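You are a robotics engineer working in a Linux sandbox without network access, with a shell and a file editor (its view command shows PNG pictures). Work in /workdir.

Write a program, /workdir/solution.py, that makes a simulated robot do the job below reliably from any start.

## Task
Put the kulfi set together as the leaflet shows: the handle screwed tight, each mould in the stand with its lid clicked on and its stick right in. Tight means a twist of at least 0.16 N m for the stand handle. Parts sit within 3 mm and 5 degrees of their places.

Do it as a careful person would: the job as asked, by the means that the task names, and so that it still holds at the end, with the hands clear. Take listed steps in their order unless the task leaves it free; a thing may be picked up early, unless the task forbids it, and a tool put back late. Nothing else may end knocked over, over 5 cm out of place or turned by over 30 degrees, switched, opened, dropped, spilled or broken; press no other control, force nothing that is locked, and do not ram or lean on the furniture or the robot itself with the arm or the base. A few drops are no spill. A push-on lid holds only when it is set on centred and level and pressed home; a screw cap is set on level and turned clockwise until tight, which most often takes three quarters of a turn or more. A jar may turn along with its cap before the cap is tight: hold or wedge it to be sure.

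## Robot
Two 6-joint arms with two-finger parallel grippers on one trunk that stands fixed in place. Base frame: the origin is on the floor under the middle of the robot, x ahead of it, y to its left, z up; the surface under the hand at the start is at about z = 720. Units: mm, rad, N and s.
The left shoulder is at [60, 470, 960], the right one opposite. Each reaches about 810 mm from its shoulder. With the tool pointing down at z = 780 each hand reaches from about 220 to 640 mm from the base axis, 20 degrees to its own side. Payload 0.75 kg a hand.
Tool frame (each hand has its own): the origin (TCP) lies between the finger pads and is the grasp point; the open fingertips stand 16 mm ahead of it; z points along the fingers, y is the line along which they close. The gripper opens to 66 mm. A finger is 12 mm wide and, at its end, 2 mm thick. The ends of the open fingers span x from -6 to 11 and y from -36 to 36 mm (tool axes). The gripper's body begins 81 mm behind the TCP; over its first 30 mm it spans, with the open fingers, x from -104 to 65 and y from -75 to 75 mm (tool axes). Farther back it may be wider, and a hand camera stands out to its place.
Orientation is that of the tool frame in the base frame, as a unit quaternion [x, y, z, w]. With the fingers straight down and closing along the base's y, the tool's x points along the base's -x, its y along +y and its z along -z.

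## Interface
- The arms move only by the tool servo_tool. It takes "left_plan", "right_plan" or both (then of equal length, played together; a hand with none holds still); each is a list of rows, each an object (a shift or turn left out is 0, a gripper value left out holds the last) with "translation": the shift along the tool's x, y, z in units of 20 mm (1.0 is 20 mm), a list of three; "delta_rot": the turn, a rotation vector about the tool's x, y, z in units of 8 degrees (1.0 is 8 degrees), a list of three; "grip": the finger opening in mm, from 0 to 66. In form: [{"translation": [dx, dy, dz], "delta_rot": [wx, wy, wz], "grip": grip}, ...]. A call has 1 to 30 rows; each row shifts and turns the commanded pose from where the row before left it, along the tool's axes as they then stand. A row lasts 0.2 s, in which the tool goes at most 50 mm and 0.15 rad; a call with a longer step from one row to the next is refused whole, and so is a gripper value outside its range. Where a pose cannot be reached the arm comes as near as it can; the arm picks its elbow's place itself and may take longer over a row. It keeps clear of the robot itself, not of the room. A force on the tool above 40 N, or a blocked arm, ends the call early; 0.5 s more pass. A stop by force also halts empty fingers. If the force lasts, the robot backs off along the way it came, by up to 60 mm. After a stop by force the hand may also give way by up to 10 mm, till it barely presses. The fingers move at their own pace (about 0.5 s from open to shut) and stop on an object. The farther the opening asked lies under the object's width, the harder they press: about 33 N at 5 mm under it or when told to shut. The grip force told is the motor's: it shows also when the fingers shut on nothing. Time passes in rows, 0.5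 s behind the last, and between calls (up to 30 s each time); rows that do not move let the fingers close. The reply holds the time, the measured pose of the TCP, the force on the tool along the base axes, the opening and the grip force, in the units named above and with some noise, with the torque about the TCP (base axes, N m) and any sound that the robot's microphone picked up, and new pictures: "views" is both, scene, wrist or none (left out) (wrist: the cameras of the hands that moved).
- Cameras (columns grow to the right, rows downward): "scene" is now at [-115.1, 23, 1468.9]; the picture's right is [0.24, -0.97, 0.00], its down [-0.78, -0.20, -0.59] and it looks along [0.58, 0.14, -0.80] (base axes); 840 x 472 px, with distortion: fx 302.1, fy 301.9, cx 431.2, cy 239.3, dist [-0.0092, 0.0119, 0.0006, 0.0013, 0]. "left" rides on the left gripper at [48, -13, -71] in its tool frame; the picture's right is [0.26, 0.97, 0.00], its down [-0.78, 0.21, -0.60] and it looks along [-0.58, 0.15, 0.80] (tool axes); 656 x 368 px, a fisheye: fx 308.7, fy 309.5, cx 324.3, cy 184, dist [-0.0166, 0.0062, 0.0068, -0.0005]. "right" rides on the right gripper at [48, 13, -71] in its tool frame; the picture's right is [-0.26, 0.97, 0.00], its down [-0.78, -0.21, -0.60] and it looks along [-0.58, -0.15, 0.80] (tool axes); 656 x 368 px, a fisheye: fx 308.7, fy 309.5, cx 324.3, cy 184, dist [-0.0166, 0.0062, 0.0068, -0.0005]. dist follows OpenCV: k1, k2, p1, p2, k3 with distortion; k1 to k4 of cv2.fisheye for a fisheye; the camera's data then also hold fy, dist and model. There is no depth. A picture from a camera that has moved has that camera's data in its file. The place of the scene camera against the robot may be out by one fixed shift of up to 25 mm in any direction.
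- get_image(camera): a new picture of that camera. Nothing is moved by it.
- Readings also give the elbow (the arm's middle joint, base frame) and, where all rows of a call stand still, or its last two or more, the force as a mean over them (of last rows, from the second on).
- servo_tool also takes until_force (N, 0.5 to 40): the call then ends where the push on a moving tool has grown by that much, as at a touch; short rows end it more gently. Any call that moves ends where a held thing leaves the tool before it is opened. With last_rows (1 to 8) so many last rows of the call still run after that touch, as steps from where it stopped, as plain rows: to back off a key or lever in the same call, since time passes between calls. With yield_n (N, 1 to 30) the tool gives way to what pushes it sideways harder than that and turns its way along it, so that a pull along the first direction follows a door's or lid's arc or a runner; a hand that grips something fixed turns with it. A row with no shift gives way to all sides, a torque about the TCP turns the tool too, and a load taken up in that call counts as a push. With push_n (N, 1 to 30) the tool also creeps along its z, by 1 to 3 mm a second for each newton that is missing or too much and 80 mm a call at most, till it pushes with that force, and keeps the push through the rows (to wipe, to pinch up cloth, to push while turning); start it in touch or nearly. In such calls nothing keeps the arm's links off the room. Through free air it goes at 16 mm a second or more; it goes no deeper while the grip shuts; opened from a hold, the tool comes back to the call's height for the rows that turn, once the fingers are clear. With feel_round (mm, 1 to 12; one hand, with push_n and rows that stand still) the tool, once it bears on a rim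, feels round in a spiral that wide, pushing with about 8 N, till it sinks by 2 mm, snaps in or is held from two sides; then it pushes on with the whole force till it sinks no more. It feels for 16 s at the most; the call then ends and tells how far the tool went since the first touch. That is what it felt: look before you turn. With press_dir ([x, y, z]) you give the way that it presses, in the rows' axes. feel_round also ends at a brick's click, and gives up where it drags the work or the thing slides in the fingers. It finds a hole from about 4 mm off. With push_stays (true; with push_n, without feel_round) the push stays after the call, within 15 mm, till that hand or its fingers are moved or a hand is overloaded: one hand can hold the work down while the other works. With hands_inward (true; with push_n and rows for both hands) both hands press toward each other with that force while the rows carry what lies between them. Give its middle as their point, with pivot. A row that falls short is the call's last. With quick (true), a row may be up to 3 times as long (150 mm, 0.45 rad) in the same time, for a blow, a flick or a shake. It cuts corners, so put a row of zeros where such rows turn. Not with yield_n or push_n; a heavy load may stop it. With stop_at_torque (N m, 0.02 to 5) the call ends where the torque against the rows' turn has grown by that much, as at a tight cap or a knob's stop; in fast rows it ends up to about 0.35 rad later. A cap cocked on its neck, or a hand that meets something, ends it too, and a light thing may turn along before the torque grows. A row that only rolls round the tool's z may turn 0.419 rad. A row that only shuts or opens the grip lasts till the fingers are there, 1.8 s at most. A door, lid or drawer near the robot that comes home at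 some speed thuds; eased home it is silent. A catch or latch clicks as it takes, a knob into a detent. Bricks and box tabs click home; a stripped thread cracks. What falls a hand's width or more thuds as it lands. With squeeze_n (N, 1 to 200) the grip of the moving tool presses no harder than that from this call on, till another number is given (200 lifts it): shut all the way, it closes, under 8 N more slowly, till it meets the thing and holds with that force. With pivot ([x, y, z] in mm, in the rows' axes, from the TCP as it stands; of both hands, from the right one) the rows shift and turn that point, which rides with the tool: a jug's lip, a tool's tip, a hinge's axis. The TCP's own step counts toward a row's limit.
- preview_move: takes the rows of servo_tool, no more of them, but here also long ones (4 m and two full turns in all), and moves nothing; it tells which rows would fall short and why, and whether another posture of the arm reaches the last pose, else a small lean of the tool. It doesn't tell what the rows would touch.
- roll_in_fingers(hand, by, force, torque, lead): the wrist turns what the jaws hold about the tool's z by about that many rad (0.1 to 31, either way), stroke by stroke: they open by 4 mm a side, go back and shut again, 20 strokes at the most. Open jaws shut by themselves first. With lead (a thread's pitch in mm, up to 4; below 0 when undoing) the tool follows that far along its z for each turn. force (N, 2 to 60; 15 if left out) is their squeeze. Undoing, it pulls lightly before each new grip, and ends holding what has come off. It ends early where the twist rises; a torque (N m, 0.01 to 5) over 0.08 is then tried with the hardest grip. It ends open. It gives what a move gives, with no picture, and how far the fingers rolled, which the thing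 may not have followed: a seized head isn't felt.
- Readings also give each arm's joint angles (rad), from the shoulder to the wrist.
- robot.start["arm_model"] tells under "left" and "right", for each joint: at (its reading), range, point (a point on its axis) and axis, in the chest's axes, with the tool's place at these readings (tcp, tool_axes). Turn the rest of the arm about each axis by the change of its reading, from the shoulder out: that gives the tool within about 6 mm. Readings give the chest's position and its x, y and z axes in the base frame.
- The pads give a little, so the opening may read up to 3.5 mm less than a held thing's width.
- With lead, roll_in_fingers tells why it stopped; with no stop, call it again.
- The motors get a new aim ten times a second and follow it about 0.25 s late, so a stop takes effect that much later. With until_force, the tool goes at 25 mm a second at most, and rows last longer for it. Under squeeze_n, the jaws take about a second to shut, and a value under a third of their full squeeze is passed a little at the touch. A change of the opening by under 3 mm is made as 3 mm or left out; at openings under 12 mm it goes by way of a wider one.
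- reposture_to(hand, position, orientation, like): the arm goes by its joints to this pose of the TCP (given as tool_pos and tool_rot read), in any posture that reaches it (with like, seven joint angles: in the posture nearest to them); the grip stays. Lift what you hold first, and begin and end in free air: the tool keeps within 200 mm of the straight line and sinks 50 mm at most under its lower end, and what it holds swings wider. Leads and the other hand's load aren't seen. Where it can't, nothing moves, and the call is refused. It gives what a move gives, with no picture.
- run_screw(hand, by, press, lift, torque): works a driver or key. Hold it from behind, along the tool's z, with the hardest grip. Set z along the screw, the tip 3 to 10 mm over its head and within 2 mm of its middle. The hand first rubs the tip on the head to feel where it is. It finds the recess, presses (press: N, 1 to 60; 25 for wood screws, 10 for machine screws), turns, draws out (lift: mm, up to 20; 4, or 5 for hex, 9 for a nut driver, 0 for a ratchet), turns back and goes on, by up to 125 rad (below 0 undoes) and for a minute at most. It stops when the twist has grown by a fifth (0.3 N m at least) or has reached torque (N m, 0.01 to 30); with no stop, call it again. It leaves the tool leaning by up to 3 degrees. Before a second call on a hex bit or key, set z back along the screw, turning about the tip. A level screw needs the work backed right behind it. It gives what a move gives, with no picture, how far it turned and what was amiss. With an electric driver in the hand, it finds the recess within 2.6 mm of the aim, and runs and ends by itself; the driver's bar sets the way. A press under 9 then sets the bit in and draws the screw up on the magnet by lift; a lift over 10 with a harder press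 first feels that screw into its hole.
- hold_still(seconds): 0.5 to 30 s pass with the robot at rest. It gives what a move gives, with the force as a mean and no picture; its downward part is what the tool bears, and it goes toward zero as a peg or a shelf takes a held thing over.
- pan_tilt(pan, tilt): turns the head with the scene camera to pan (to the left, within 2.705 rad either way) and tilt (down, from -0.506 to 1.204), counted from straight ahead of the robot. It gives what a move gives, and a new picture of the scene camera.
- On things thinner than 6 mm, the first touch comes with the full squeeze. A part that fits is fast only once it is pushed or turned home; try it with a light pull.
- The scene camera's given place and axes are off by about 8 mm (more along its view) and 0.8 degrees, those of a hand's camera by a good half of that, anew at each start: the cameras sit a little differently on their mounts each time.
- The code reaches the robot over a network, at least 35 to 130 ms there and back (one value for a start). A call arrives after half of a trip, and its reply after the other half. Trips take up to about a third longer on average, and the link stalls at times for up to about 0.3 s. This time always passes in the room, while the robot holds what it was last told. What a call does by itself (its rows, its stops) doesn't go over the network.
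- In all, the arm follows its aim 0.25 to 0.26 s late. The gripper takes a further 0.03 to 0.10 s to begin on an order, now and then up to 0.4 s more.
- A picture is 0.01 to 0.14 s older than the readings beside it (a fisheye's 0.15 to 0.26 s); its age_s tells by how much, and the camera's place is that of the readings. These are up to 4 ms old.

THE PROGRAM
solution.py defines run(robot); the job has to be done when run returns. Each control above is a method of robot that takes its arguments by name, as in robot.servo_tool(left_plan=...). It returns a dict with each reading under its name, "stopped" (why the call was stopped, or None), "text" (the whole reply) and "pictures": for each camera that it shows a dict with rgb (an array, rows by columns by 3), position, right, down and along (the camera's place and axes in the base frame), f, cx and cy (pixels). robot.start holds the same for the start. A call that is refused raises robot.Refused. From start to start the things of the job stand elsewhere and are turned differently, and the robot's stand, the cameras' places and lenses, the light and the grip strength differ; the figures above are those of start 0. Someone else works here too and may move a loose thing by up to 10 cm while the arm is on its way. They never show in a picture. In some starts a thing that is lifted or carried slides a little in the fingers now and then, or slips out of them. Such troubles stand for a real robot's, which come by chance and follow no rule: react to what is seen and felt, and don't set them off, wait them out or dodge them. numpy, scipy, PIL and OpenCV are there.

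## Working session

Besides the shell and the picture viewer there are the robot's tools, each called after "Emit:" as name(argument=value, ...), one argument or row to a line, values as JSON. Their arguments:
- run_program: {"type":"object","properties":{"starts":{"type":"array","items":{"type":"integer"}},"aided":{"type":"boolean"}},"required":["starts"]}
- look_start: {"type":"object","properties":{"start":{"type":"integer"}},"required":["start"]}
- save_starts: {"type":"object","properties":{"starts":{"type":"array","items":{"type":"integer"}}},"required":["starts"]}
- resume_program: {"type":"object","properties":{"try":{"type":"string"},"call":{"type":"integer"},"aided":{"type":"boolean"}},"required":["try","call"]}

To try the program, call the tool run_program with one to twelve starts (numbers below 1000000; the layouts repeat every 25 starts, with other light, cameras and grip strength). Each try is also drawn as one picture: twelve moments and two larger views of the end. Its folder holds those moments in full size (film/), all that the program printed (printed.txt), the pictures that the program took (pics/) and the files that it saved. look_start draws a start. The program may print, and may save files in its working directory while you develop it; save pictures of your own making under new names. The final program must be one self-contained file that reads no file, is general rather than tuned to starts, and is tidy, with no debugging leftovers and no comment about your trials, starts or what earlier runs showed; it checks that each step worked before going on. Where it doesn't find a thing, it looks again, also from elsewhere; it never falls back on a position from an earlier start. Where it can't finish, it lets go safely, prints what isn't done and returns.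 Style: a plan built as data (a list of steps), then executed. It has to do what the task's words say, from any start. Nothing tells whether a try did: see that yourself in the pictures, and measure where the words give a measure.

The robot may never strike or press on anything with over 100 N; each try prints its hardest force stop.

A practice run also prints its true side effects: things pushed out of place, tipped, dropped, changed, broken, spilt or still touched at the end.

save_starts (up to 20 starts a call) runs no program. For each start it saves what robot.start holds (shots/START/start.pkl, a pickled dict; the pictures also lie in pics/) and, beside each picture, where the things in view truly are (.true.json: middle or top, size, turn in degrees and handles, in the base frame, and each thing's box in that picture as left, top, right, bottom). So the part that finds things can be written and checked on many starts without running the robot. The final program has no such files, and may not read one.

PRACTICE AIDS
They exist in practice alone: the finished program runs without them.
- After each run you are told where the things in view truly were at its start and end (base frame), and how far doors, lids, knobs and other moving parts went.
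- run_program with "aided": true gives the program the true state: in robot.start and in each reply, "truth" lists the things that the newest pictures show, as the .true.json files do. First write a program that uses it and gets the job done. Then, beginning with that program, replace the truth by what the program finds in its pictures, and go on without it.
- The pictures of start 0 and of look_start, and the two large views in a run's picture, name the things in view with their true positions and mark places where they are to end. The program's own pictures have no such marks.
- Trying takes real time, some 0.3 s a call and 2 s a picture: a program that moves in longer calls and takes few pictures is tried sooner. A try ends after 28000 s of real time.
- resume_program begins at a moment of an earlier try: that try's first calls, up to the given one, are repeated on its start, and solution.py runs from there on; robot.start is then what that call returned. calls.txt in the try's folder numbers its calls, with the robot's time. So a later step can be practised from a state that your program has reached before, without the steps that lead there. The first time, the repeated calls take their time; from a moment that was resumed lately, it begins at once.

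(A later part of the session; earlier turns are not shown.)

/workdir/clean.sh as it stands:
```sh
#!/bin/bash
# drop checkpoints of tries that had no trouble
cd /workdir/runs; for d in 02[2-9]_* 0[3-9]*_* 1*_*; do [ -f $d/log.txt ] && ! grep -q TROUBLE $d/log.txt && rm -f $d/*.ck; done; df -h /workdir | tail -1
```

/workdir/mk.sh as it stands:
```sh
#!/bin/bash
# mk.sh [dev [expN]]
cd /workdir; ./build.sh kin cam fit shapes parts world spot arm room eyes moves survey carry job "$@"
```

```bash
cd /workdir && python3 mont.py v/a.png 2 1 runs/036_start88/o0054_right.jpg runs/036_start88/o0061_right.jpg runs/036_start88/o0072_right.jpg runs/036_start88/o0074_right.jpg; ls runs/036_start88/film; ls runs/036_start88/*.ck | head -8; cat src/dev.py | head -70
```

```text
00_0s.png
01_57s.png
02_92s.png
03_151s.png
04_217s.png
05_344s.png
06_474s.png
07_674s.png
08_778s.png
09_939s.png
10_1102s.png
11_1261s.png
runs/036_start88/s00_2.ck
runs/036_start88/s00_330.ck
runs/036_start88/s00_61.ck
runs/036_start88/s00_665.ck
runs/036_start88/s01_24.ck
runs/036_start88/s01_61.ck
runs/036_start88/s02_109.ck
runs/036_start88/s02_330.ck
import pickle,time
np.set_printoptions(precision=2,suppress=True,linewidth=170)
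TRUE_KINDS={'kulfi stand':STAND,'kulfi mould':MOULD,'kulfi stick':STICK,'mould lid':LID,'stand handle':HANDLE}
class Counted:
    def __init__(s,r,n=0): s.r=r; s.n=n; s.start=r.start; s.Refused=r.Refused; s.truth=r.start.get('truth'); s.t=0
    def __getattr__(s,k):
        if k.startswith('__') or k=='r': raise AttributeError(k)
        f=getattr(s.r,k)
        def g(**a):
            s.n+=1; r=f(**a); s.t=r.get('time',s.t)
            if r.get('pictures'): s.truth=r.get('truth'); pickle.dump(dict(n=s.n,truth=s.truth),_DUMP); s.pic=list(r['pictures'].values())[0]
            return r
        return g
    def __getstate__(s): return dict(n=s.n)
def _names(): return {id(v):k for k,v in globals().items() if (isinstance(v,type) and v.__module__==Counted.__module__) or isinstance(v,Kind)}
def checkpoint(L,name):
    N=_names()
    class P(pickle.Pickler):
        def persistent_id(s,o): return N.get(id(o))
    if L.table_view: L.table_view.maps=None
    if name in ('s07','s09','s11','s16'): L.robot.get_image(camera='scene')
    P(open('%s_%d.ck'%(name,L.robot.n),'wb')).dump(L); print('  CHECKPOINT',name,'call',L.robot.n,'t',L.robot.t)
def restore(robot,path):
    class U(pickle.Unpickler):
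        def persistent_load(s,k): return globals()[k]
    L=U(open(path,'rb')).load(); L.robot.__init__(robot,L.robot.n); return L
DEV={}
def dev_job(j): return j
def dev_read(s,r):
    x={k:v for k,v in r.items() if not k.startswith(('left','right','chest','head')) and k not in('stopped','text','time','truth','pictures')}
    if x: print('  EXTRA',s.robot.n,x)
def dev_move(A,d,rest):
    f=sys._getframe(2); pickle.dump(dict(d,n=A.robot.n,t=A.robot.t,q=A.tool.q,a=solve(A.hand,A.aim),rest=rest,by=f.f_code.co_name,free=f.f_locals.get('free'),held=A.held and A.held.kind.name,F=np.r_[A.force,A.moment],w=A.width),_DUMP)
def dev_picture(s,P,arm):
    DEV['im']=cv2.resize(P.rgb[...,::-1],None,fx=2,fy=2,interpolation=cv2.INTER_CUBIC); DEV['out']=[]
def dev_fit(s,P,t,f,good,T,cov,camera):
    back=inv(camera.at)
    bl=[(('finger',round(a.width)),back@a.at,1.0) for a in s.arms]+[('body',back@a.at,1.0) for a in s.arms if a.camera is not camera]+[(o.kind.name,back@o.at,0.3) for o in s.things if o is not t]
    pickle.dump(dict(n=s.robot.n,hand=camera.parent.hand,kind=t.kind.name,id=s.inventory.index(t),T=T,cov=cov,bl=[(a,b.astype(np.float32),c) for a,b,c in bl],fit=f.T,good=good,held=isinstance(t.frame.parent,Tool),on=t.rides_on(s.stand.frame),cam=camera.at,seen=t.seen,sup=f.support,count=f.count,luck=f.luck,sur=f.surprise),_DUMP); _DUMP.flush()
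    DEV['out'].append((t,good,'%s%s n%d s%.2f-%.2f x%.0f'%(t.kind.name,'' if good else '!!',f.count,f.support,f.luck,f.surprise)))
    uv=P.project(apply(f.T,f.line.points))
    for p,g in zip(uv,f.share.sum(1)>0.4): cv2.circle(DEV['im'],tuple(np.round(((p+0.5)*2-0.5)*16).astype(int)),10,((0,255,0) if good else (0,255,255)) if g else (0,0,255),-1,cv2.LINE_AA,4)
def dev_looked(s,arm,wanted):
    h=arm.hand if arm else 'scene'
    cv2.imwrite('o%04d_%s.jpg'%(s.robot.n,h),DEV['im'],[1,80])
    print('  look',s.robot.n,h,'; '.join(x for t,g,x in DEV['out'] if t in wanted or t.kind is STAND),'|',' '.join(x.replace(' ',',') for t,g,x in DEV['out'] if t not in wanted and t.kind is not STAND and not g))
def true(s,t):
    c=apply(t.at,t.kind.height/2*UP); L=[x for x in s.robot.truth or [] if TRUE_KINDS.get(x['name']) is t.kind]
    if not L: return None
    x=min(L,key=lambda x:np.linalg.norm(np.array(x['centre'])-c)); return 'TRUE',x['centre'],x['yaw'],x['tilt'],x['foot_top_z'],'est',c.round(1).tolist(),round(float(np.degrees(np.arccos(min(1,t.at[2,2])))),1)
def state(s,A,tag):
    print(tag,'t',s.robot.t,'tcp',A.at[:3,3],'F',A.force,'M',A.moment,'w',A.width,'lag',(A.lag()*1e3).round(0))
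for f in (dev_read,dev_picture,dev_fit,dev_looked,true,state): setattr(Bench,f.__name__,f)
import builtins,sys,io
_LOG=open('log.txt','w'); _DUMP=open('fits.pkl','wb')
def print(*a,**k):
    builtins.print(*a,file=_LOG,**k); _LOG.flush()
_run=run
def run(robot):
    try: _run(robot)
    finally:
        L=open('log.txt').read().split('\n')
        builtins.print('\n'.join([l[:130] for l in L if l.startswith(('TROUBLE','Not done','The kulfi','NO SNAP'))][:7]))
```

View /workdir/v/a.png

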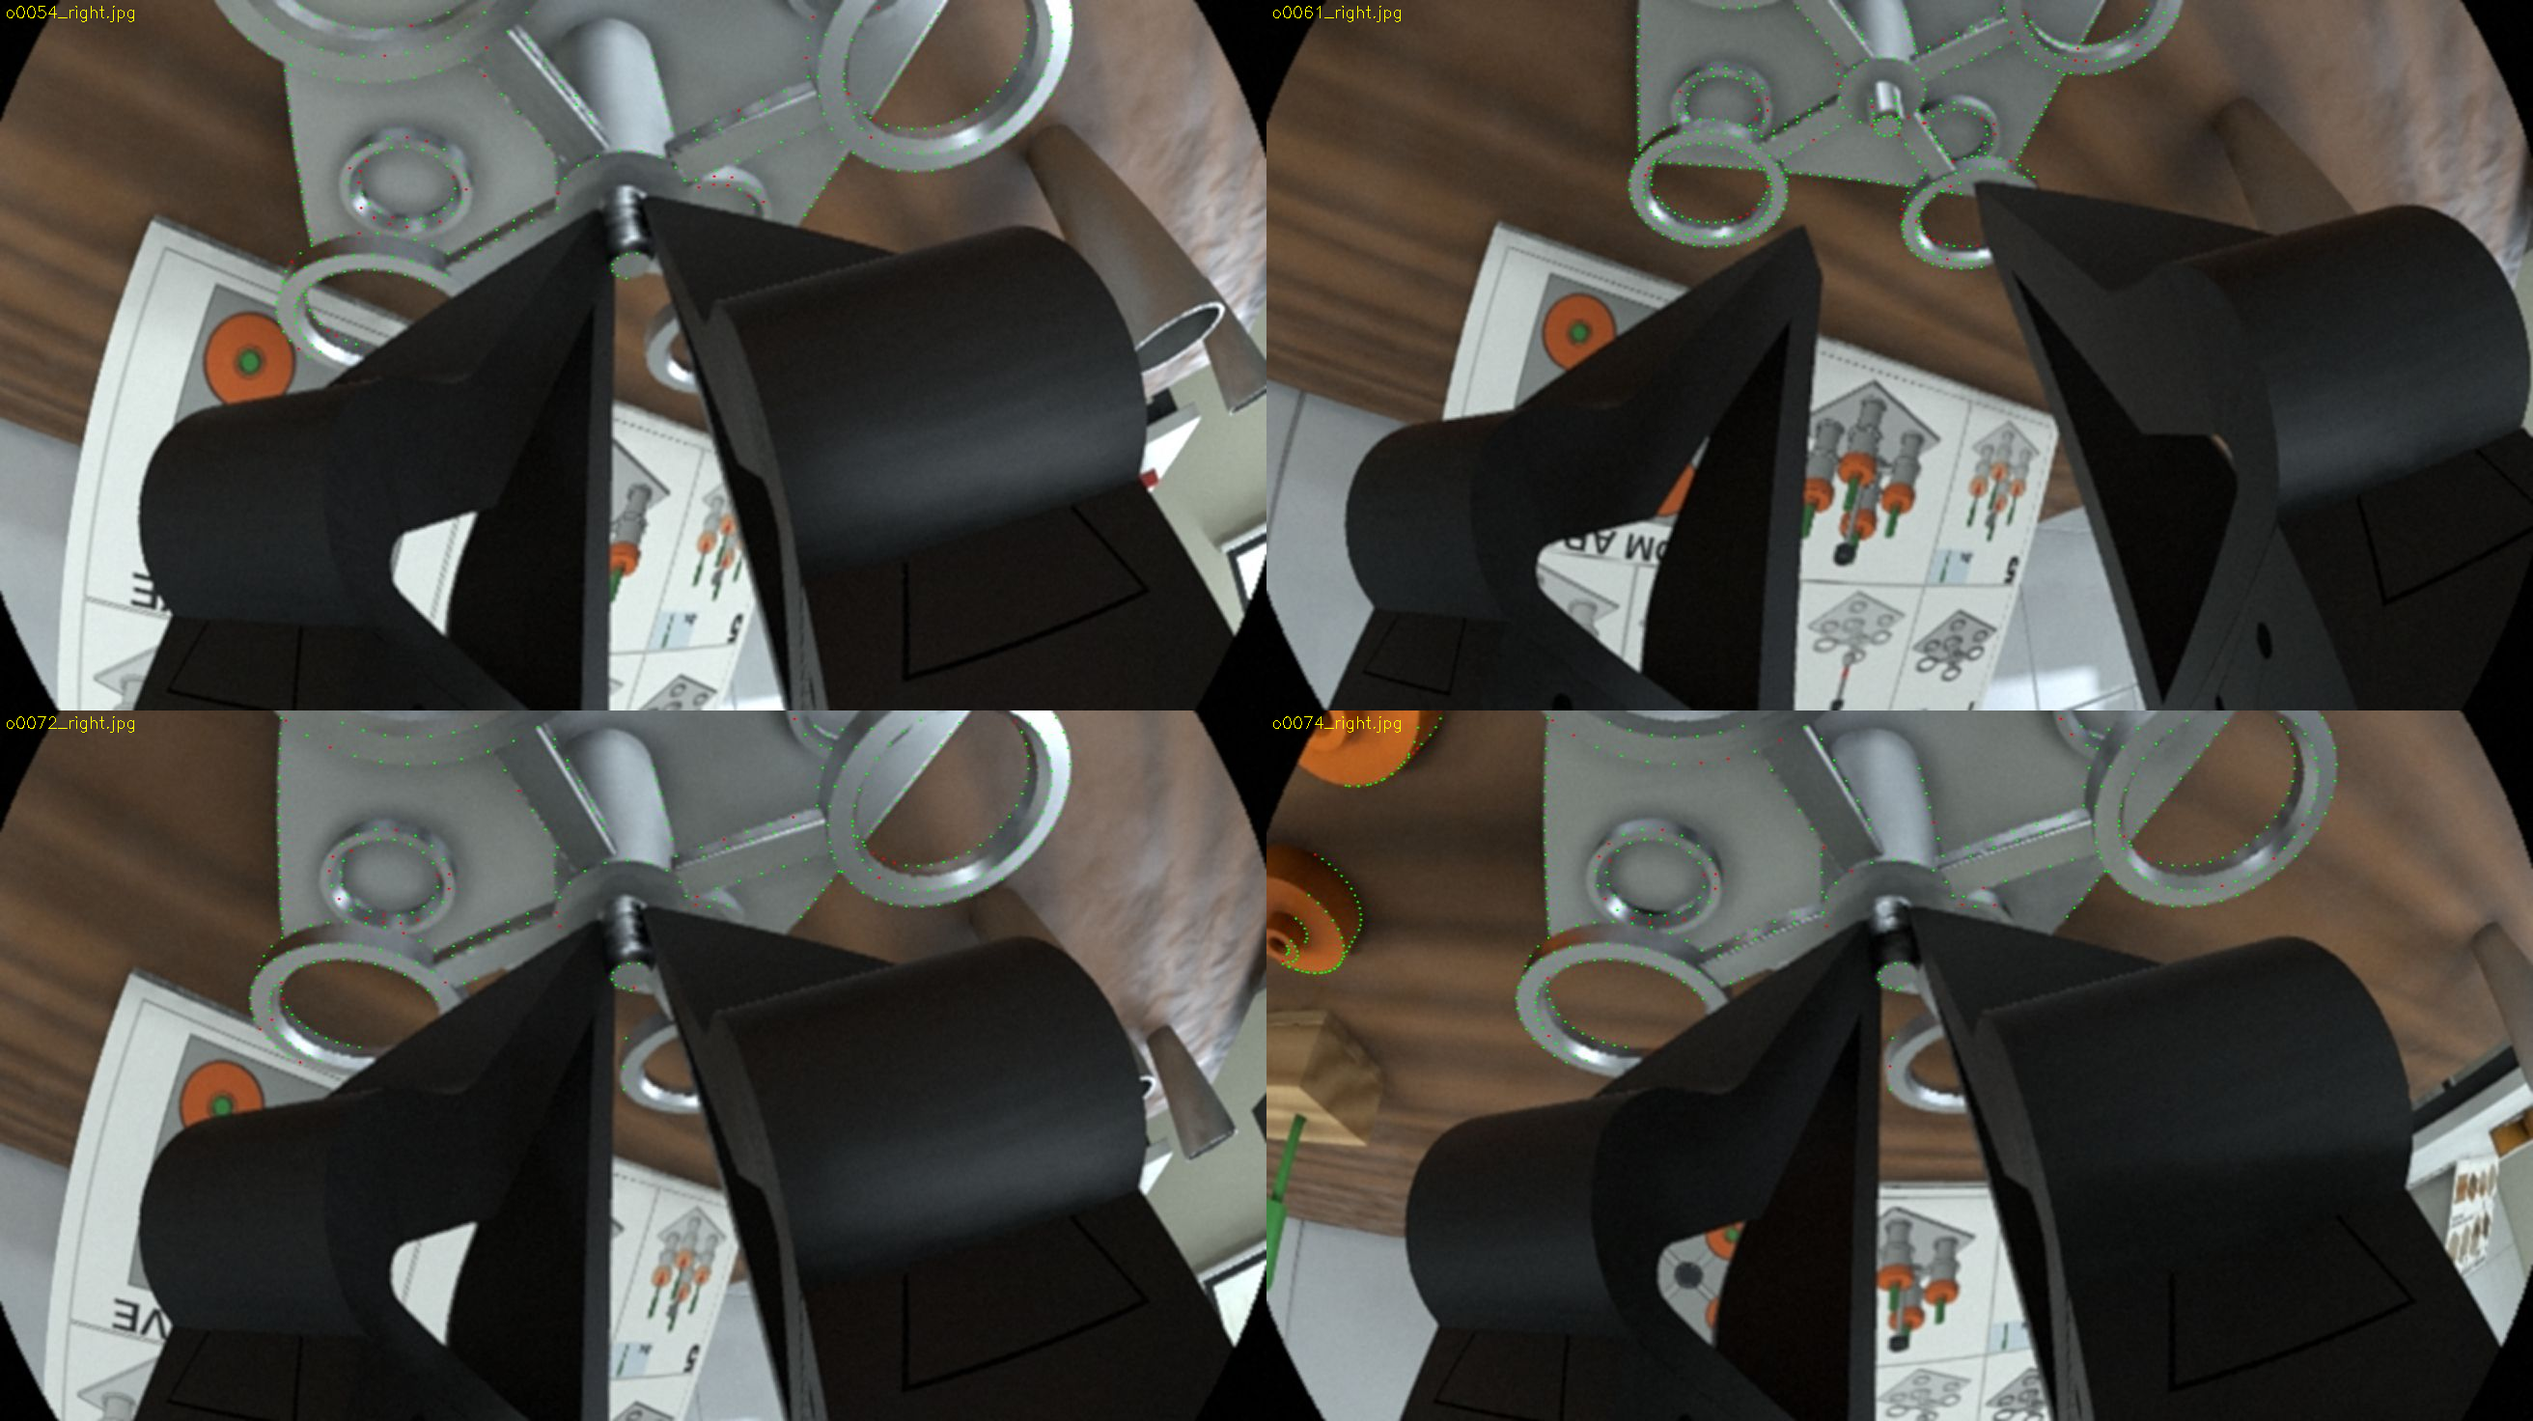

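```bash
cd /workdir && ./clean.sh >/dev/null 2>&1; ./mk.sh dev && python3 dry.py 21 2>&1 | tail -3; ./mk.sh && python3 unused.py; wc -l solution.py; cp solution.py solution_037.py; rm -rf src_ctx9a; cp -r src src_ctx9a; df -h . | tail -1
```

```text
== 21 cpu 32 robot 825 pics 200
STAND [488. -43.] [-80.     0.     0.52] 15.0 [] | handle L 24 0.2 all 0.4 | mould L 24 0.0 all 0.2 | mould R 24 0.0 all 0.2 | mould L 24 0.0 all 0.9 | mould L 45 0.0 all 4.5 | STAND [409.12 -41.73] [-25.    43.3    1.83] 15.0 [] | mould L 24 0.0 all 0.8 | lid R 0 0.0 all 0.1 | lid R 12 0.0 all 0.1 | lid R 24 0.5 all 2.3 | STAND [384.1    1.51] [-17.68 -17.68   2.88] 15.0 [] | lid R 12 0.5 all 0.6 | lid R 24 1.6 all 1.6 | stick R 0 0.1 all 0.1 | stick R 12 0.0 all 0.0 | stick R -12 0.1 all 2.9 | STAND [366.46 -16.23] [ 0.    0.   -3.14] 15.0 [] | stick R 0 0.1 all 0.1 | stick R 12 0.0 all 0.0
unused [('run', 2172)]
twice []
2191 lines; long: []
['print(self.lose(arm.held, "has slipped out of the fingers"))', 'print("Not done:", "; ".join(step.goal for step in plan if not step.is_done()))', 'print("%s: %s" % (step.goal, trouble))', 'print("The kulfi set is put together.")']
2190 solution.py
/dev/vda        252G   15G   67G  18% /
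```

Emit:
run_program(
  starts=[96,113,114,94,95,97,98,99,100,101,102,103],
)

```text
start 96: the program ran to its end; ended at 1105 s after 660 calls; force stops 0; side effects: none; picture: runs/037_start96/film.png
truly, at the start (base frame, mm): kulfi stand middle [488.0, -43.0, 754.0], turned -151.0 degrees; kulfi mould middle [311.0, 12.0, 765.0], turned 53.0 degrees; kulfi stick middle [507.0, -258.0, 785.0], turned -85.0 degrees; kulfi mould middle [364.0, 138.0, 765.0], turned -26.0 degrees; kulfi stick middle [511.0, -308.0, 785.0], turned -85.0 degrees; kulfi mould middle [462.0, 136.0, 765.0], turned -151.0 degrees; kulfi stick middle [515.0, -358.0, 785.0], turned -85.0 degrees; kulfi mould middle [395.0, 224.0, 765.0], turned -99.0 degrees; kulfi stick middle [518.0, -407.0, 785.0], turned -85.0 degrees; mould lid middle [261.0, -223.0, 731.0], turned -136.0 degrees; mould lid middle [206.0, -325.0, 731.0], turned -103.0 degrees; mould lid middle [420.0, -211.0, 731.0], turned -118.0 degrees; mould lid middle [358.0, -356.0, 731.0], turned -78.0 degrees; stand handle middle [570.0, 116.0, 785.0], turned -103.0 degrees; stick block middle [513.0, -332.0, 740.0], turned -85.0 degrees; leaflet middle [746.0, -222.0, 853.0], turned -96.0 degrees
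truly, at the end (base frame, mm): kulfi stand middle [324.0, -3.0, 754.0], turned -41.0 degrees; kulfi mould middle [327.0, -63.0, 773.0], turned 108.0 degrees; kulfi stick middle [383.0, 1.0, 811.0], turned 62.0 degrees; kulfi mould middle [383.0, 1.0, 773.0], turned -153.0 degrees; kulfi stick middle [320.0, 56.0, 811.0], turned 109.0 degrees; kulfi mould middle [265.0, -7.0, 773.0], turned -103.0 degrees; kulfi stick middle [327.0, -63.0, 811.0], turned -59.0 degrees; kulfi mould middle [320.0, 56.0, 773.0], turned -109.0 degrees; kulfi stick middle [265.0, -7.0, 811.0], turned -68.0 degrees; mould lid middle [327.0, -63.0, 818.0], turned 146.0 degrees; mould lid middle [383.0, 1.0, 818.0], turned -44.0 degrees; mould lid middle [320.0, 56.0, 818.0], turned 167.0 degrees; mould lid middle [265.0, -7.0, 818.0], turned -92.0 degrees; stand handle middle [324.0, -3.0, 839.0], turned -73.0 degrees; stick block middle [513.0, -332.0, 740.0], turned -85.0 degrees
The kulfi set is put together.

start 113: the program ran to its end; ended at 1083 s after 650 calls; force stops 1, the hardest at 40 N; side effects: none; picture: runs/037_start113/film.png
truly, at the start (base frame, mm): kulfi stand middle [511.0, -18.0, 754.0], turned -149.0 degrees; kulfi mould middle [292.0, 57.0, 765.0], turned -65.0 degrees; kulfi stick middle [522.0, -212.0, 785.0], turned -82.0 degrees; kulfi mould middle [309.0, 370.0, 765.0], turned 164.0 degrees; kulfi stick middle [528.0, -262.0, 785.0], turned -82.0 degrees; kulfi mould middle [491.0, 178.0, 765.0], turned -148.0 degrees; kulfi stick middle [535.0, -311.0, 785.0], turned -82.0 degrees; kulfi mould middle [414.0, 131.0, 765.0], turned 12.0 degrees; kulfi stick middle [540.0, -360.0, 785.0], turned -82.0 degrees; mould lid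 middle [338.0, -110.0, 731.0], turned -106.0 degrees; mould lid middle [313.0, -184.0, 731.0], turned -86.0 degrees; mould lid middle [419.0, -166.0, 731.0], turned -77.0 degrees; mould lid middle [403.0, -254.0, 731.0], turned -77.0 degrees; stand handle middle [566.0, 209.0, 785.0], turned -56.0 degrees
truly, at the end (base frame, mm): kulfi stand middle [328.0, -24.0, 754.0], turned -95.0 degrees; kulfi mould middle [366.0, -70.0, 773.0], turned 87.0 degrees; kulfi stick middle [289.0, 21.0, 811.0], turned 156.0 degrees; kulfi mould middle [373.0, 14.0, 773.0], turned -41.0 degrees; kulfi stick middle [373.0, 14.0, 811.0], turned 95.0 degrees; kulfi mould middle [282.0, -62.0, 773.0], turned -35.0 degrees; kulfi stick middle [283.0, -63.0, 811.0], turned -69.0 degrees; kulfi mould middle [289.0, 21.0, 773.0], turned 83.0 degrees; kulfi stick middle [366.0, -69.0, 811.0], turned 17.0 degrees; mould lid middle [366.0, -70.0, 818.0], turned -72.0 degrees; mould lid middle [289.0, 21.0, 818.0], turned 177.0 degrees; mould lid middle [282.0, -62.0, 818.0], turned -52.0 degrees; mould lid middle [373.0, 14.0, 818.0], turned 85.0 degrees; stand handle middle [328.0, -24.0, 839.0], turned 4.0 degrees; stick block middle [531.0, -285.0, 740.0], turned -82.0 degrees
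set the handle on the stand: stopped in row 5 (right hand): the force on the tool passed its limit at 40 N (the readings are from after the stop); the commanded pose is now the measured one
The kulfi set is put together.

start 114: the program ran to its end; ended at 1050 s after 619 calls; force stops 0; side effects: none; picture: runs/037_start114/film.png
truly, at the start (base frame, mm): kulfi stand middle [459.0, 73.0, 754.0], turned 154.0 degrees; kulfi mould middle [314.0, 286.0, 765.0], turned 68.0 degrees; kulfi stick middle [506.0, -83.0, 785.0], turned -83.0 degrees; kulfi mould middle [342.0, 402.0, 765.0], turned 143.0 degrees; kulfi stick middle [512.0, -132.0, 785.0], turned -83.0 degrees; kulfi mould middle [306.0, 172.0, 765.0], turned -99.0 degrees; kulfi stick middle [518.0, -182.0, 785.0], turned -83.0 degrees; kulfi mould middle [472.0, 292.0, 765.0], turned 54.0 degrees; kulfi stick middle [522.0, -231.0, 785.0], turned -83.0 degrees; mould lid middle [303.0, -56.0, 731.0], turned -64.0 degrees; mould lid middle [260.0, -153.0, 731.0], turned -77.0 degrees; mould lid middle [423.0, -78.0, 731.0], turned -108.0 degrees; mould lid middle [366.0, -176.0, 731.0], turned -84.0 degrees; stand handle middle [557.0, 250.0, 785.0], turned -114.0 degrees; stick block middle [515.0, -156.0, 740.0], turned -83.0 degrees; leaflet middle [716.0, 43.0, 853.0], turned -97.0 degrees
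truly, at the end (base frame, mm): kulfi stand middle [327.0, 21.0, 754.0], turned -26.0 degrees; kulfi mould middle [346.0, -35.0, 773.0], turned -70.0 degrees; kulfi stick middle [271.0, 2.0, 811.0], turned -72.0 degrees; kulfi mould middle [308.0, 76.0, 773.0], turned -107.0 degrees; kulfi stick middle [346.0, -35.0, 811.0], turned 53.0 degrees; kulfi mould middle [271.0, 1.0, 773.0], turned -7.0 degrees; kulfi stick middle [308.0, 77.0, 811.0], turned 131.0 degrees; kulfi mould middle [384.0, 40.0, 773.0], turned -164.0 degrees; kulfi stick middle [384.0, 40.0, 811.0], turned 73.0 degrees; mould lid middle [271.0, 1.0, 818.0], turned 26.0 degrees; mould lid middle [308.0, 76.0, 818.0], turned -30.0 degrees; mould lid middle [384.0, 40.0, 818.0], turned 43.0 degrees; mould lid middle [346.0, -35.0, 818.0], turned -37.0 degrees; stand handle middle [327.0, 21.0, 839.0], turned 36.0 degrees
The kulfi set is put together.

start 94: the program ran to its end; ended at 1188 s after 715 calls; force stops 3, the hardest at 40 N; side effects: none; picture: runs/037_start94/film.png
truly, at the start (base frame, mm): kulfi stand middle [589.0, 35.0, 754.0], turned 130.0 degrees; kulfi mould middle [418.0, 38.0, 765.0], turned -121.0 degrees; kulfi stick middle [570.0, -135.0, 785.0], turned -96.0 degrees; kulfi mould middle [404.0, 305.0, 765.0], turned 108.0 degrees; kulfi stick middle [565.0, -184.0, 785.0], turned -96.0 degrees; kulfi mould middle [562.0, 210.0, 765.0], turned -150.0 degrees; kulfi stick middle [559.0, -234.0, 785.0], turned -96.0 degrees; kulfi mould middle [430.0, 214.0, 765.0], turned 17.0 degrees; kulfi stick middle [552.0, -282.0, 785.0], turned -96.0 degrees; mould lid middle [385.0, -63.0, 731.0], turned -65.0 degrees; mould lid middle [370.0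, -147.0, 731.0], turned -87.0 degrees; mould lid middle [466.0, -132.0, 731.0], turned -74.0 degrees; mould lid middle [426.0, -235.0, 731.0], turned -121.0 degrees; stand handle middle [497.0, 240.0, 785.0], turned -91.0 degrees
truly, at the end (base frame, mm): kulfi stand middle [345.0, -43.0, 754.0], turned 113.0 degrees; kulfi mould middle [323.0, -98.0, 773.0], turned -7.0 degrees; kulfi stick middle [289.0, -22.0, 811.0], turned -98.0 degrees; kulfi mould middle [368.0, 12.0, 773.0], turned 28.0 degrees; kulfi stick middle [368.0, 11.0, 811.0], turned 60.0 degrees; kulfi mould middle [289.0, -21.0, 773.0], turned -94.0 degrees; kulfi stick middle [323.0, -98.0, 811.0], turned -30.0 degrees; kulfi mould middle [400.0, -66.0, 773.0], turned -149.0 degrees; kulfi stick middle [399.0, -65.0, 811.0], turned 13.0 degrees; mould lid middle [368.0, 12.0, 818.0], turned 157.0 degrees; mould lid middle [323.0, -98.0, 818.0], turned -57.0 degrees; mould lid middle [289.0, -21.0, 818.0], turned -168.0 degrees; mould lid middle [400.0, -66.0, 818.0], turned 7.0 degrees; stand handle middle [345.0, -43.0, 839.0], turned -168.0 degrees
set the handle on the stand: stopped in row 4 (left hand): the force on the tool passed its limit at 40 N (the readings are from after the stop); the commanded pose is now the measured one
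set the handle on the stand: stopped in row 4 (left hand): the force on the tool passed its limit at 40 N (the readings are from after the stop); the commanded pose is now the measured one
set the handle on the stand: stopped in row 4 (left hand): the force on the tool passed its limit at 40 N (the readings are from after the stop); the commanded pose is now the measured one
The kulfi set is put together.

start 95: the program ran to its end; ended at 1012 s after 623 calls; force stops 0; side effects: none; picture: runs/037_start95/film.png
truly, at the start (base frame, mm): kulfi stand middle [432.0, -42.0, 754.0], turned 71.0 degrees; kulfi mould middle [404.0, 110.0, 765.0], turned -106.0 degrees; kulfi stick middle [521.0, -293.0, 785.0], turned -98.0 degrees; kulfi mould middle [359.0, 271.0, 765.0], turned -120.0 degrees; kulfi stick middle [514.0, -342.0, 785.0], turned -98.0 degrees; kulfi mould middle [537.0, 113.0, 765.0], turned -72.0 degrees; kulfi stick middle [507.0, -392.0, 785.0], turned -98.0 degrees; kulfi mould middle [485.0, 218.0, 765.0], turned 100.0 degrees; kulfi stick middle [498.0, -440.0, 785.0], turned -98.0 degrees; mould lid middle [283.0, -164.0, 731.0], turned -98.0 degrees; mould lid middle [356.0, -229.0, 731.0], turned -130.0 degrees; mould lid middle [443.0, -214.0, 731.0], turned -124.0 degrees; mould lid middle [416.0, -334.0, 731.0], turned -115.0 degrees; stand handle middle [588.0, 34.0, 785.0], turned -76.0 degrees; stick block middle [510.0, -365.0, 740.0], turned -98.0 degrees; leaflet middle [741.0, -144.0, 853.0], turned -85.0 degrees
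truly, at the end (base frame, mm): kulfi stand middle [337.0, -34.0, 754.0], turned 70.0 degrees; kulfi mould middle [282.0, -58.0, 773.0], turned -110.0 degrees; kulfi stick middle [312.0, 19.0, 811.0], turned 180.0 degrees; kulfi mould middle [361.0, -88.0, 773.0], turned 41.0 degrees; kulfi stick middle [361.0, -88.0, 811.0], turned -21.0 degrees; kulfi mould middle [312.0, 20.0, 773.0], turned -110.0 degrees; kulfi stick middle [283.0, -58.0, 811.0], turned -128.0 degrees; kulfi mould middle [391.0, -9.0, 773.0], turned 5.0 degrees; kulfi stick middle [390.0, -10.0, 811.0], turned -98.0 degrees; mould lid middle [312.0, 20.0, 818.0], turned 151.0 degrees; mould lid middle [361.0, -88.0, 818.0], turned -55.0 degrees; mould lid middle [391.0, -9.0, 818.0], turned 35.0 degrees; mould lid middle [282.0, -58.0, 818.0], turned -144.0 degrees; stand handle middle [337.0, -34.0, 839.0], turned -96.0 degrees; stick block middle [511.0, -366.0, 740.0], turned -98.0 degrees
The kulfi set is put together.

start 97: the program ran to its end; ended at 979 s after 634 calls; force stops 0; side effects: none; picture: runs/037_start97/film.png
truly, at the start (base frame, mm): kulfi stand middle [472.0, 11.0, 754.0], turned 5.0 degrees; kulfi mould middle [310.0, 112.0, 765.0], turned 8.0 degrees; kulfi stick middle [611.0, -152.0, 785.0], turned -87.0 degrees; kulfi mould middle [339.0, 286.0, 765.0], turned 66.0 degrees; kulfi stick middle [614.0, -201.0, 785.0], turned -87.0 degrees; kulfi mould middle [585.0, 121.0, 765.0], turned 82.0 degrees; kulfi stick middle [617.0, -251.0, 785.0], turned -87.0 degrees; kulfi mould middle [461.0, 239.0, 765.0], turned -19.0 degrees; kulfi stick middle [618.0, -300.0, 785.0], turned -87.0 degrees; mould lid middle [410.0, -127.0, 731.0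], turned -102.0 degrees; mould lid middle [390.0, -257.0, 731.0], turned -88.0 degrees; mould lid middle [503.0, -120.0, 731.0], turned -82.0 degrees; mould lid middle [474.0, -249.0, 731.0], turned -86.0 degrees; stand handle middle [563.0, 238.0, 785.0], turned -104.0 degrees
truly, at the end (base frame, mm): kulfi stand middle [354.0, -21.0, 754.0], turned 156.0 degrees; kulfi mould middle [409.0, -1.0, 773.0], turned 126.0 degrees; kulfi stick middle [375.0, -77.0, 811.0], turned -49.0 degrees; kulfi mould middle [333.0, 35.0, 773.0], turned -155.0 degrees; kulfi stick middle [408.0, -1.0, 811.0], turned 148.0 degrees; kulfi mould middle [375.0, -76.0, 773.0], turned -170.0 degrees; kulfi stick middle [299.0, -42.0, 811.0], turned -129.0 degrees; kulfi mould middle [298.0, -42.0, 773.0], turned 56.0 degrees; kulfi stick middle [333.0, 35.0, 811.0], turned 164.0 degrees; mould lid middle [298.0, -42.0, 818.0], turned -160.0 degrees; mould lid middle [409.0, -1.0, 818.0], turned 70.0 degrees; mould lid middle [375.0, -76.0, 818.0], turned -4.0 degrees; mould lid middle [333.0, 35.0, 818.0], turned -177.0 degrees; stand handle middle [354.0, -21.0, 839.0], turned 29.0 degrees
set the handle on the stand: the handle does not go in
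The kulfi set is put together.

start 98: the program ran to its end; ended at 924 s after 584 calls; force stops 0; side effects: none; picture: runs/037_start98/film.png
truly, at the start (base frame, mm): kulfi stand middle [467.0, 16.0, 754.0], turned -20.0 degrees; kulfi mould middle [391.0, 219.0, 765.0], turned -90.0 degrees; kulfi stick middle [502.0, -206.0, 785.0], turned -74.0 degrees; kulfi mould middle [340.0, 344.0, 765.0], turned -87.0 degrees; kulfi stick middle [516.0, -254.0, 785.0], turned -74.0 degrees; kulfi mould middle [528.0, 205.0, 765.0], turned 72.0 degrees; kulfi stick middle [530.0, -302.0, 785.0], turned -74.0 degrees; kulfi mould middle [506.0, 319.0, 765.0], turned 147.0 degrees; kulfi stick middle [542.0, -350.0, 785.0], turned -74.0 degrees; mould lid middle [321.0, -39.0, 731.0], turned -63.0 degrees; mould lid middle [278.0, -240.0, 731.0], turned -71.0 degrees; mould lid middle [416.0, -138.0, 731.0], turned -108.0 degrees; mould lid middle [309.0, -140.0, 731.0], turned -96.0 degrees; stand handle middle [622.0, 193.0, 785.0], turned -127.0 degrees; stick block middle [522.0, -277.0, 740.0], turned -74.0 degrees
truly, at the end (base frame, mm): kulfi stand middle [329.0, -1.0, 754.0], turned -123.0 degrees; kulfi mould middle [342.0, -59.0, 773.0], turned 123.0 degrees; kulfi stick middle [502.0, -206.0, 785.0], turned -74.0 degrees; kulfi mould middle [270.0, -13.0, 776.0], turned 116.0 degrees; kulfi stick middle [516.0, -254.0, 785.0], turned -74.0 degrees; kulfi mould middle [315.0, 57.0, 776.0], turned -20.0 degrees; kulfi stick middle [530.0, -302.0, 785.0], turned -74.0 degrees; kulfi mould middle [387.0, 11.0, 773.0], turned -3.0 degrees; kulfi stick middle [542.0, -350.0, 785.0], turned -74.0 degrees; mould lid middle [387.0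, 11.0, 818.0], turned 91.0 degrees; mould lid middle [342.0, -59.0, 818.0], turned -17.0 degrees; mould lid middle [307.0, 63.0, 820.0], turned 114.0 degrees; mould lid middle [308.0, -167.0, 731.0], turned -70.0 degrees; stand handle middle [329.0, -1.0, 839.0], turned 106.0 degrees; stick block middle [522.0, -277.0, 740.0], turned -74.0 degrees
click lid 4 on: the lid does not go in
click lid 4 on: the lid does not go in
click lid 4 on: the lid does not go in
click lid 4 on: the lid does not go in
click lid 4 on: the lid does not go in
click lid 4 on: the lid does not go in
click lid 4 on: the lid does not go in
click lid 4 on: the lid does not go in
click lid 4 on: the lid does not go in
click lid 4 on: the lid does not go in
Not done: click lid 4 on; put stick 1 in; put stick 2 in; put stick 3 in; put stick 4 in; look the set over

start 99: the program ran to its end; ended at 1069 s after 661 calls; force stops 1, the hardest at 40 N; side effects: none; picture: runs/037_start99/film.png
truly, at the start (base frame, mm): kulfi stand middle [540.0, -8.0, 754.0], turned -117.0 degrees; kulfi mould middle [511.0, 235.0, 765.0], turned -47.0 degrees; kulfi stick middle [582.0, -221.0, 785.0], turned -147.0 degrees; kulfi mould middle [516.0, 311.0, 765.0], turned 136.0 degrees; kulfi stick middle [540.0, -248.0, 785.0], turned -147.0 degrees; kulfi mould middle [566.0, 131.0, 765.0], turned 65.0 degrees; kulfi stick middle [498.0, -275.0, 785.0], turned -147.0 degrees; kulfi mould middle [679.0, 233.0, 765.0], turned -83.0 degrees; kulfi stick middle [455.0, -300.0, 785.0], turned -147.0 degrees; mould lid middle [413.0, 40.0, 731.0], turned -155.0 degrees; mould lid middle [311.0, -111.0, 731.0], turned -123.0 degrees; mould lid middle [427.0, -97.0, 731.0], turned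 -95.0 degrees; mould lid middle [399.0, -178.0, 731.0], turned -135.0 degrees; stand handle middle [700.0, 111.0, 785.0], turned -146.0 degrees; stick block middle [520.0, -261.0, 740.0], turned -147.0 degrees
truly, at the end (base frame, mm): kulfi stand middle [344.0, -13.0, 754.0], turned -131.0 degrees; kulfi mould middle [284.0, -18.0, 773.0], turned -27.0 degrees; kulfi stick middle [403.0, -8.0, 811.0], turned 21.0 degrees; kulfi mould middle [403.0, -8.0, 773.0], turned -6.0 degrees; kulfi stick middle [348.0, -72.0, 811.0], turned -117.0 degrees; kulfi mould middle [340.0, 46.0, 773.0], turned -10.0 degrees; kulfi stick middle [339.0, 46.0, 811.0], turned 62.0 degrees; kulfi mould middle [348.0, -72.0, 773.0], turned -24.0 degrees; kulfi stick middle [285.0, -18.0, 811.0], turned -136.0 degrees; mould lid middle [284.0, -18.0, 818.0], turned -85.0 degrees; mould lid middle [348.0, -72.0, 818.0], turned -15.0 degrees; mould lid middle [403.0, -8.0, 818.0], turned 44.0 degrees; mould lid middle [340.0, 46.0, 818.0], turned 69.0 degrees; stand handle middle [344.0, -13.0, 839.0], turned 153.0 degrees; stick block middle [519.0, -261.0, 740.0], turned -147.0 degrees
set the handle on the stand: stopped in row 6 (right hand): the force on the tool passed its limit at 40 N (the readings are from after the stop); the commanded pose is now the measured one
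The kulfi set is put together.

start 100: the program ran to its end; ended at 919 s after 564 calls; force stops 0; side effects: none; picture: runs/037_start100/film.png
truly, at the start (base frame, mm): kulfi stand middle [466.0, 189.0, 754.0], turned -113.0 degrees; kulfi mould middle [270.0, 291.0, 765.0], turned 1.0 degrees; kulfi stick middle [603.0, 35.0, 785.0], turned -121.0 degrees; kulfi mould middle [276.0, 373.0, 765.0], turned 137.0 degrees; kulfi stick middle [578.0, -8.0, 785.0], turned -121.0 degrees; kulfi mould middle [392.0, 331.0, 765.0], turned -141.0 degrees; kulfi stick middle [552.0, -51.0, 785.0], turned -121.0 degrees; kulfi mould middle [349.0, 504.0, 765.0], turned 122.0 degrees; kulfi stick middle [525.0, -92.0, 785.0], turned -121.0 degrees; mould lid middle [269.0, 37.0, 731.0], turned -55.0 degrees; mould lid middle [286.0, -73.0, 731.0], turned -88.0 degrees; mould lid middle [400.0, 4.0, 731.0], turned -97.0 degrees; mould lid middle [412.0, -134.0, 731.0], turned -80.0 degrees; stand handle middle [540.0, 377.0, 785.0], turned -69.0 degrees; stick block middle [565.0, -28.0, 740.0], turned -121.0 degrees
truly, at the end (base frame, mm): kulfi stand middle [342.0, 6.0, 754.0], turned -54.0 degrees; kulfi mould middle [283.0, 14.0, 773.0], turned 130.0 degrees; kulfi stick middle [352.0, 66.0, 811.0], turned -165.0 degrees; kulfi mould middle [401.0, -3.0, 773.0], turned -180.0 degrees; kulfi stick middle [401.0, -3.0, 811.0], turned -50.0 degrees; kulfi mould middle [333.0, -53.0, 773.0], turned -114.0 degrees; kulfi stick middle [284.0, 14.0, 811.0], turned -131.0 degrees; kulfi mould middle [352.0, 65.0, 773.0], turned 175.0 degrees; kulfi stick middle [334.0, -53.0, 811.0], turned -105.0 degrees; mould lid middle [283.0, 14.0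, 818.0], turned 27.0 degrees; mould lid middle [401.0, -3.0, 818.0], turned -151.0 degrees; mould lid middle [352.0, 65.0, 818.0], turned -138.0 degrees; mould lid middle [333.0, -53.0, 818.0], turned -68.0 degrees; stand handle middle [342.0, 6.0, 839.0], turned -33.0 degrees
The kulfi set is put together.

start 101: the program ran to its end; ended at 692 s after 397 calls; force stops 0; side effects: none; picture: runs/037_start101/film.png
truly, at the start (base frame, mm): kulfi stand middle [402.0, 41.0, 754.0], turned -175.0 degrees; kulfi mould middle [354.0, 186.0, 765.0], turned 106.0 degrees; kulfi stick middle [561.0, -151.0, 785.0], turned -111.0 degrees; kulfi mould middle [314.0, 305.0, 765.0], turned -104.0 degrees; kulfi stick middle [543.0, -197.0, 785.0], turned -111.0 degrees; kulfi mould middle [431.0, 241.0, 765.0], turned 71.0 degrees; kulfi stick middle [525.0, -244.0, 785.0], turned -111.0 degrees; kulfi mould middle [376.0, 416.0, 765.0], turned 6.0 degrees; kulfi stick middle [506.0, -289.0, 785.0], turned -111.0 degrees; mould lid middle [256.0, -12.0, 731.0], turned -103.0 degrees; mould lid middle [279.0, -214.0, 731.0], turned -114.0 degrees; mould lid middle [313.0, -126.0, 731.0], turned -82.0 degrees; mould lid middle [401.0, -116.0, 731.0], turned -101.0 degrees; stand handle middle [503.0, 202.0, 785.0], turned -110.0 degrees; stick block middle [535.0, -219.0, 740.0], turned -111.0 degrees
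truly, at the end (base frame, mm): kulfi stand middle [383.0, -35.0, 754.0], turned -159.0 degrees; kulfi mould middle [407.0, 19.0, 773.0], turned 47.0 degrees; kulfi stick middle [561.0, -151.0, 785.0], turned -111.0 degrees; kulfi mould middle [437.0, -60.0, 773.0], turned -87.0 degrees; kulfi stick middle [543.0, -197.0, 785.0], turned -111.0 degrees; kulfi mould middle [329.0, -11.0, 773.0], turned 141.0 degrees; kulfi stick middle [525.0, -244.0, 785.0], turned -111.0 degrees; kulfi mould middle [358.0, -89.0, 773.0], turned -161.0 degrees; kulfi stick middle [506.0, -289.0, 785.0], turned -111.0 degrees; mould lid middle [256.0, -12.0, 731.0], turned -103.0 degrees; mould lid middle [358.0, -89.0, 818.0], turned -98.0 degrees; mould lid middle [407.0, 19.0, 818.0], turned 101.0 degrees; mould lid middle [437.0, -60.0, 818.0], turned 52.0 degrees; stand handle middle [383.0, -35.0, 839.0], turned -112.0 degrees
click lid 4 on: no hand can get at a lid
click lid 4 on: no hand can get at a lid
click lid 4 on: no hand can get at a lid
click lid 4 on: no hand can get at a lid
click lid 4 on: no hand can get at a lid
click lid 4 on: no hand can get at a lid
click lid 4 on: no hand can get at a lid
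click lid 4 on: no hand can get at a lid
click lid 4 on: no hand can get at a lid
click lid 4 on: no hand can get at a lid
Not done: click lid 4 on; put stick 1 in; put stick 2 in; put stick 3 in; put stick 4 in; look the set over

start 102: the program ran to its end; ended at 1007 s after 616 calls; force stops 0; side effects: none; picture: runs/037_start102/film.png
truly, at the start (base frame, mm): kulfi stand middle [489.0, -39.0, 754.0], turned 45.0 degrees; kulfi mould middle [306.0, 56.0, 765.0], turned 157.0 degrees; kulfi stick middle [506.0, -232.0, 785.0], turned -76.0 degrees; kulfi mould middle [401.0, 279.0, 765.0], turned 91.0 degrees; kulfi stick middle [518.0, -280.0, 785.0], turned -76.0 degrees; kulfi mould middle [357.0, 114.0, 765.0], turned 83.0 degrees; kulfi stick middle [530.0, -329.0, 785.0], turned -76.0 degrees; kulfi mould middle [505.0, 214.0, 765.0], turned 108.0 degrees; kulfi stick middle [539.0, -377.0, 785.0], turned -76.0 degrees; mould lid middle [292.0, -109.0, 731.0], turned -96.0 degrees; mould lid middle [259.0, -195.0, 731.0], turned -95.0 degrees; mould lid middle [361.0, -182.0, 731.0], turned -86.0 degrees; mould lid middle [344.0, -273.0, 731.0], turned -80.0 degrees; stand handle middle [551.0, 118.0, 785.0], turned -129.0 degrees; stick block middle [523.0, -303.0, 740.0], turned -76.0 degrees
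truly, at the end (base frame, mm): kulfi stand middle [360.0, -82.0, 754.0], turned -167.0 degrees; kulfi mould middle [410.0, -114.0, 773.0], turned -90.0 degrees; kulfi stick middle [329.0, -132.0, 811.0], turned -82.0 degrees; kulfi mould middle [310.0, -51.0, 773.0], turned 147.0 degrees; kulfi stick middle [392.0, -31.0, 811.0], turned -46.0 degrees; kulfi mould middle [392.0, -31.0, 773.0], turned 96.0 degrees; kulfi stick middle [310.0, -50.0, 811.0], turned 26.0 degrees; kulfi mould middle [329.0, -132.0, 773.0], turned -180.0 degrees; kulfi stick middle [411.0, -114.0, 811.0], turned -147.0 degrees; mould lid middle [392.0, -31.0, 818.0], turned -82.0 degrees; mould lid middle [310.0, -50.0, 818.0], turned 131.0 degrees; mould lid middle [329.0, -132.0, 818.0], turned -35.0 degrees; mould lid middle [410.0, -114.0, 818.0], turned 25.0 degrees; stand handle middle [360.0, -82.0, 839.0], turned -37.0 degrees; stick block middle [523.0, -303.0, 740.0], turned -76.0 degrees
click lid 2 on: the lid is not where it was
The kulfi set is put together.

start 103: the program ran to its end; ended at 1234 s after 713 calls; force stops 0; side effects: none; picture: runs/037_start103/film.png
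truly, at the start (base frame, mm): kulfi stand middle [488.0, -33.0, 754.0], turned -125.0 degrees; kulfi mould middle [452.0, 236.0, 765.0], turned -30.0 degrees; kulfi stick middle [614.0, -193.0, 785.0], turned -89.0 degrees; kulfi mould middle [524.0, 328.0, 765.0], turned -165.0 degrees; kulfi stick middle [614.0, -243.0, 785.0], turned -89.0 degrees; kulfi mould middle [443.0, 118.0, 765.0], turned 176.0 degrees; kulfi stick middle [615.0, -293.0, 785.0], turned -89.0 degrees; kulfi mould middle [614.0, 177.0, 765.0], turned 97.0 degrees; kulfi stick middle [613.0, -342.0, 785.0], turned -89.0 degrees; mould lid middle [289.0, -108.0, 731.0], turned -106.0 degrees; mould lid middle [311.0, -251.0, 731.0], turned -120.0 degrees; mould lid middle [362.0, -162.0, 731.0], turned -72.0 degrees; mould lid middle [447.0, -282.0, 731.0], turned -109.0 degrees; stand handle middle [688.0, 38.0, 785.0], turned -109.0 degrees; stick block middle [614.0, -267.0, 740.0], turned -89.0 degrees
truly, at the end (base frame, mm): kulfi stand middle [346.0, -35.0, 754.0], turned 39.0 degrees; kulfi mould middle [287.0, -30.0, 773.0], turned 35.0 degrees; kulfi stick middle [341.0, -95.0, 811.0], turned -76.0 degrees; kulfi mould middle [406.0, -42.0, 773.0], turned -51.0 degrees; kulfi stick middle [287.0, -30.0, 811.0], turned -51.0 degrees; kulfi mould middle [353.0, 24.0, 773.0], turned 107.0 degrees; kulfi stick middle [353.0, 24.0, 811.0], turned 111.0 degrees; kulfi mould middle [340.0, -95.0, 773.0], turned -171.0 degrees; kulfi stick middle [406.0, -41.0, 811.0], turned 79.0 degrees; mould lid middle [287.0, -30.0, 818.0], turned -66.0 degrees; mould lid middle [353.0, 24.0, 818.0], turned 100.0 degrees; mould lid middle [340.0, -95.0, 818.0], turned -58.0 degrees; mould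 lid middle [406.0, -42.0, 818.0], turned 107.0 degrees; stand handle middle [346.0, -35.0, 839.0], turned 117.0 degrees
set the handle on the stand: the stand is not where it was
The kulfi set is put together.
```

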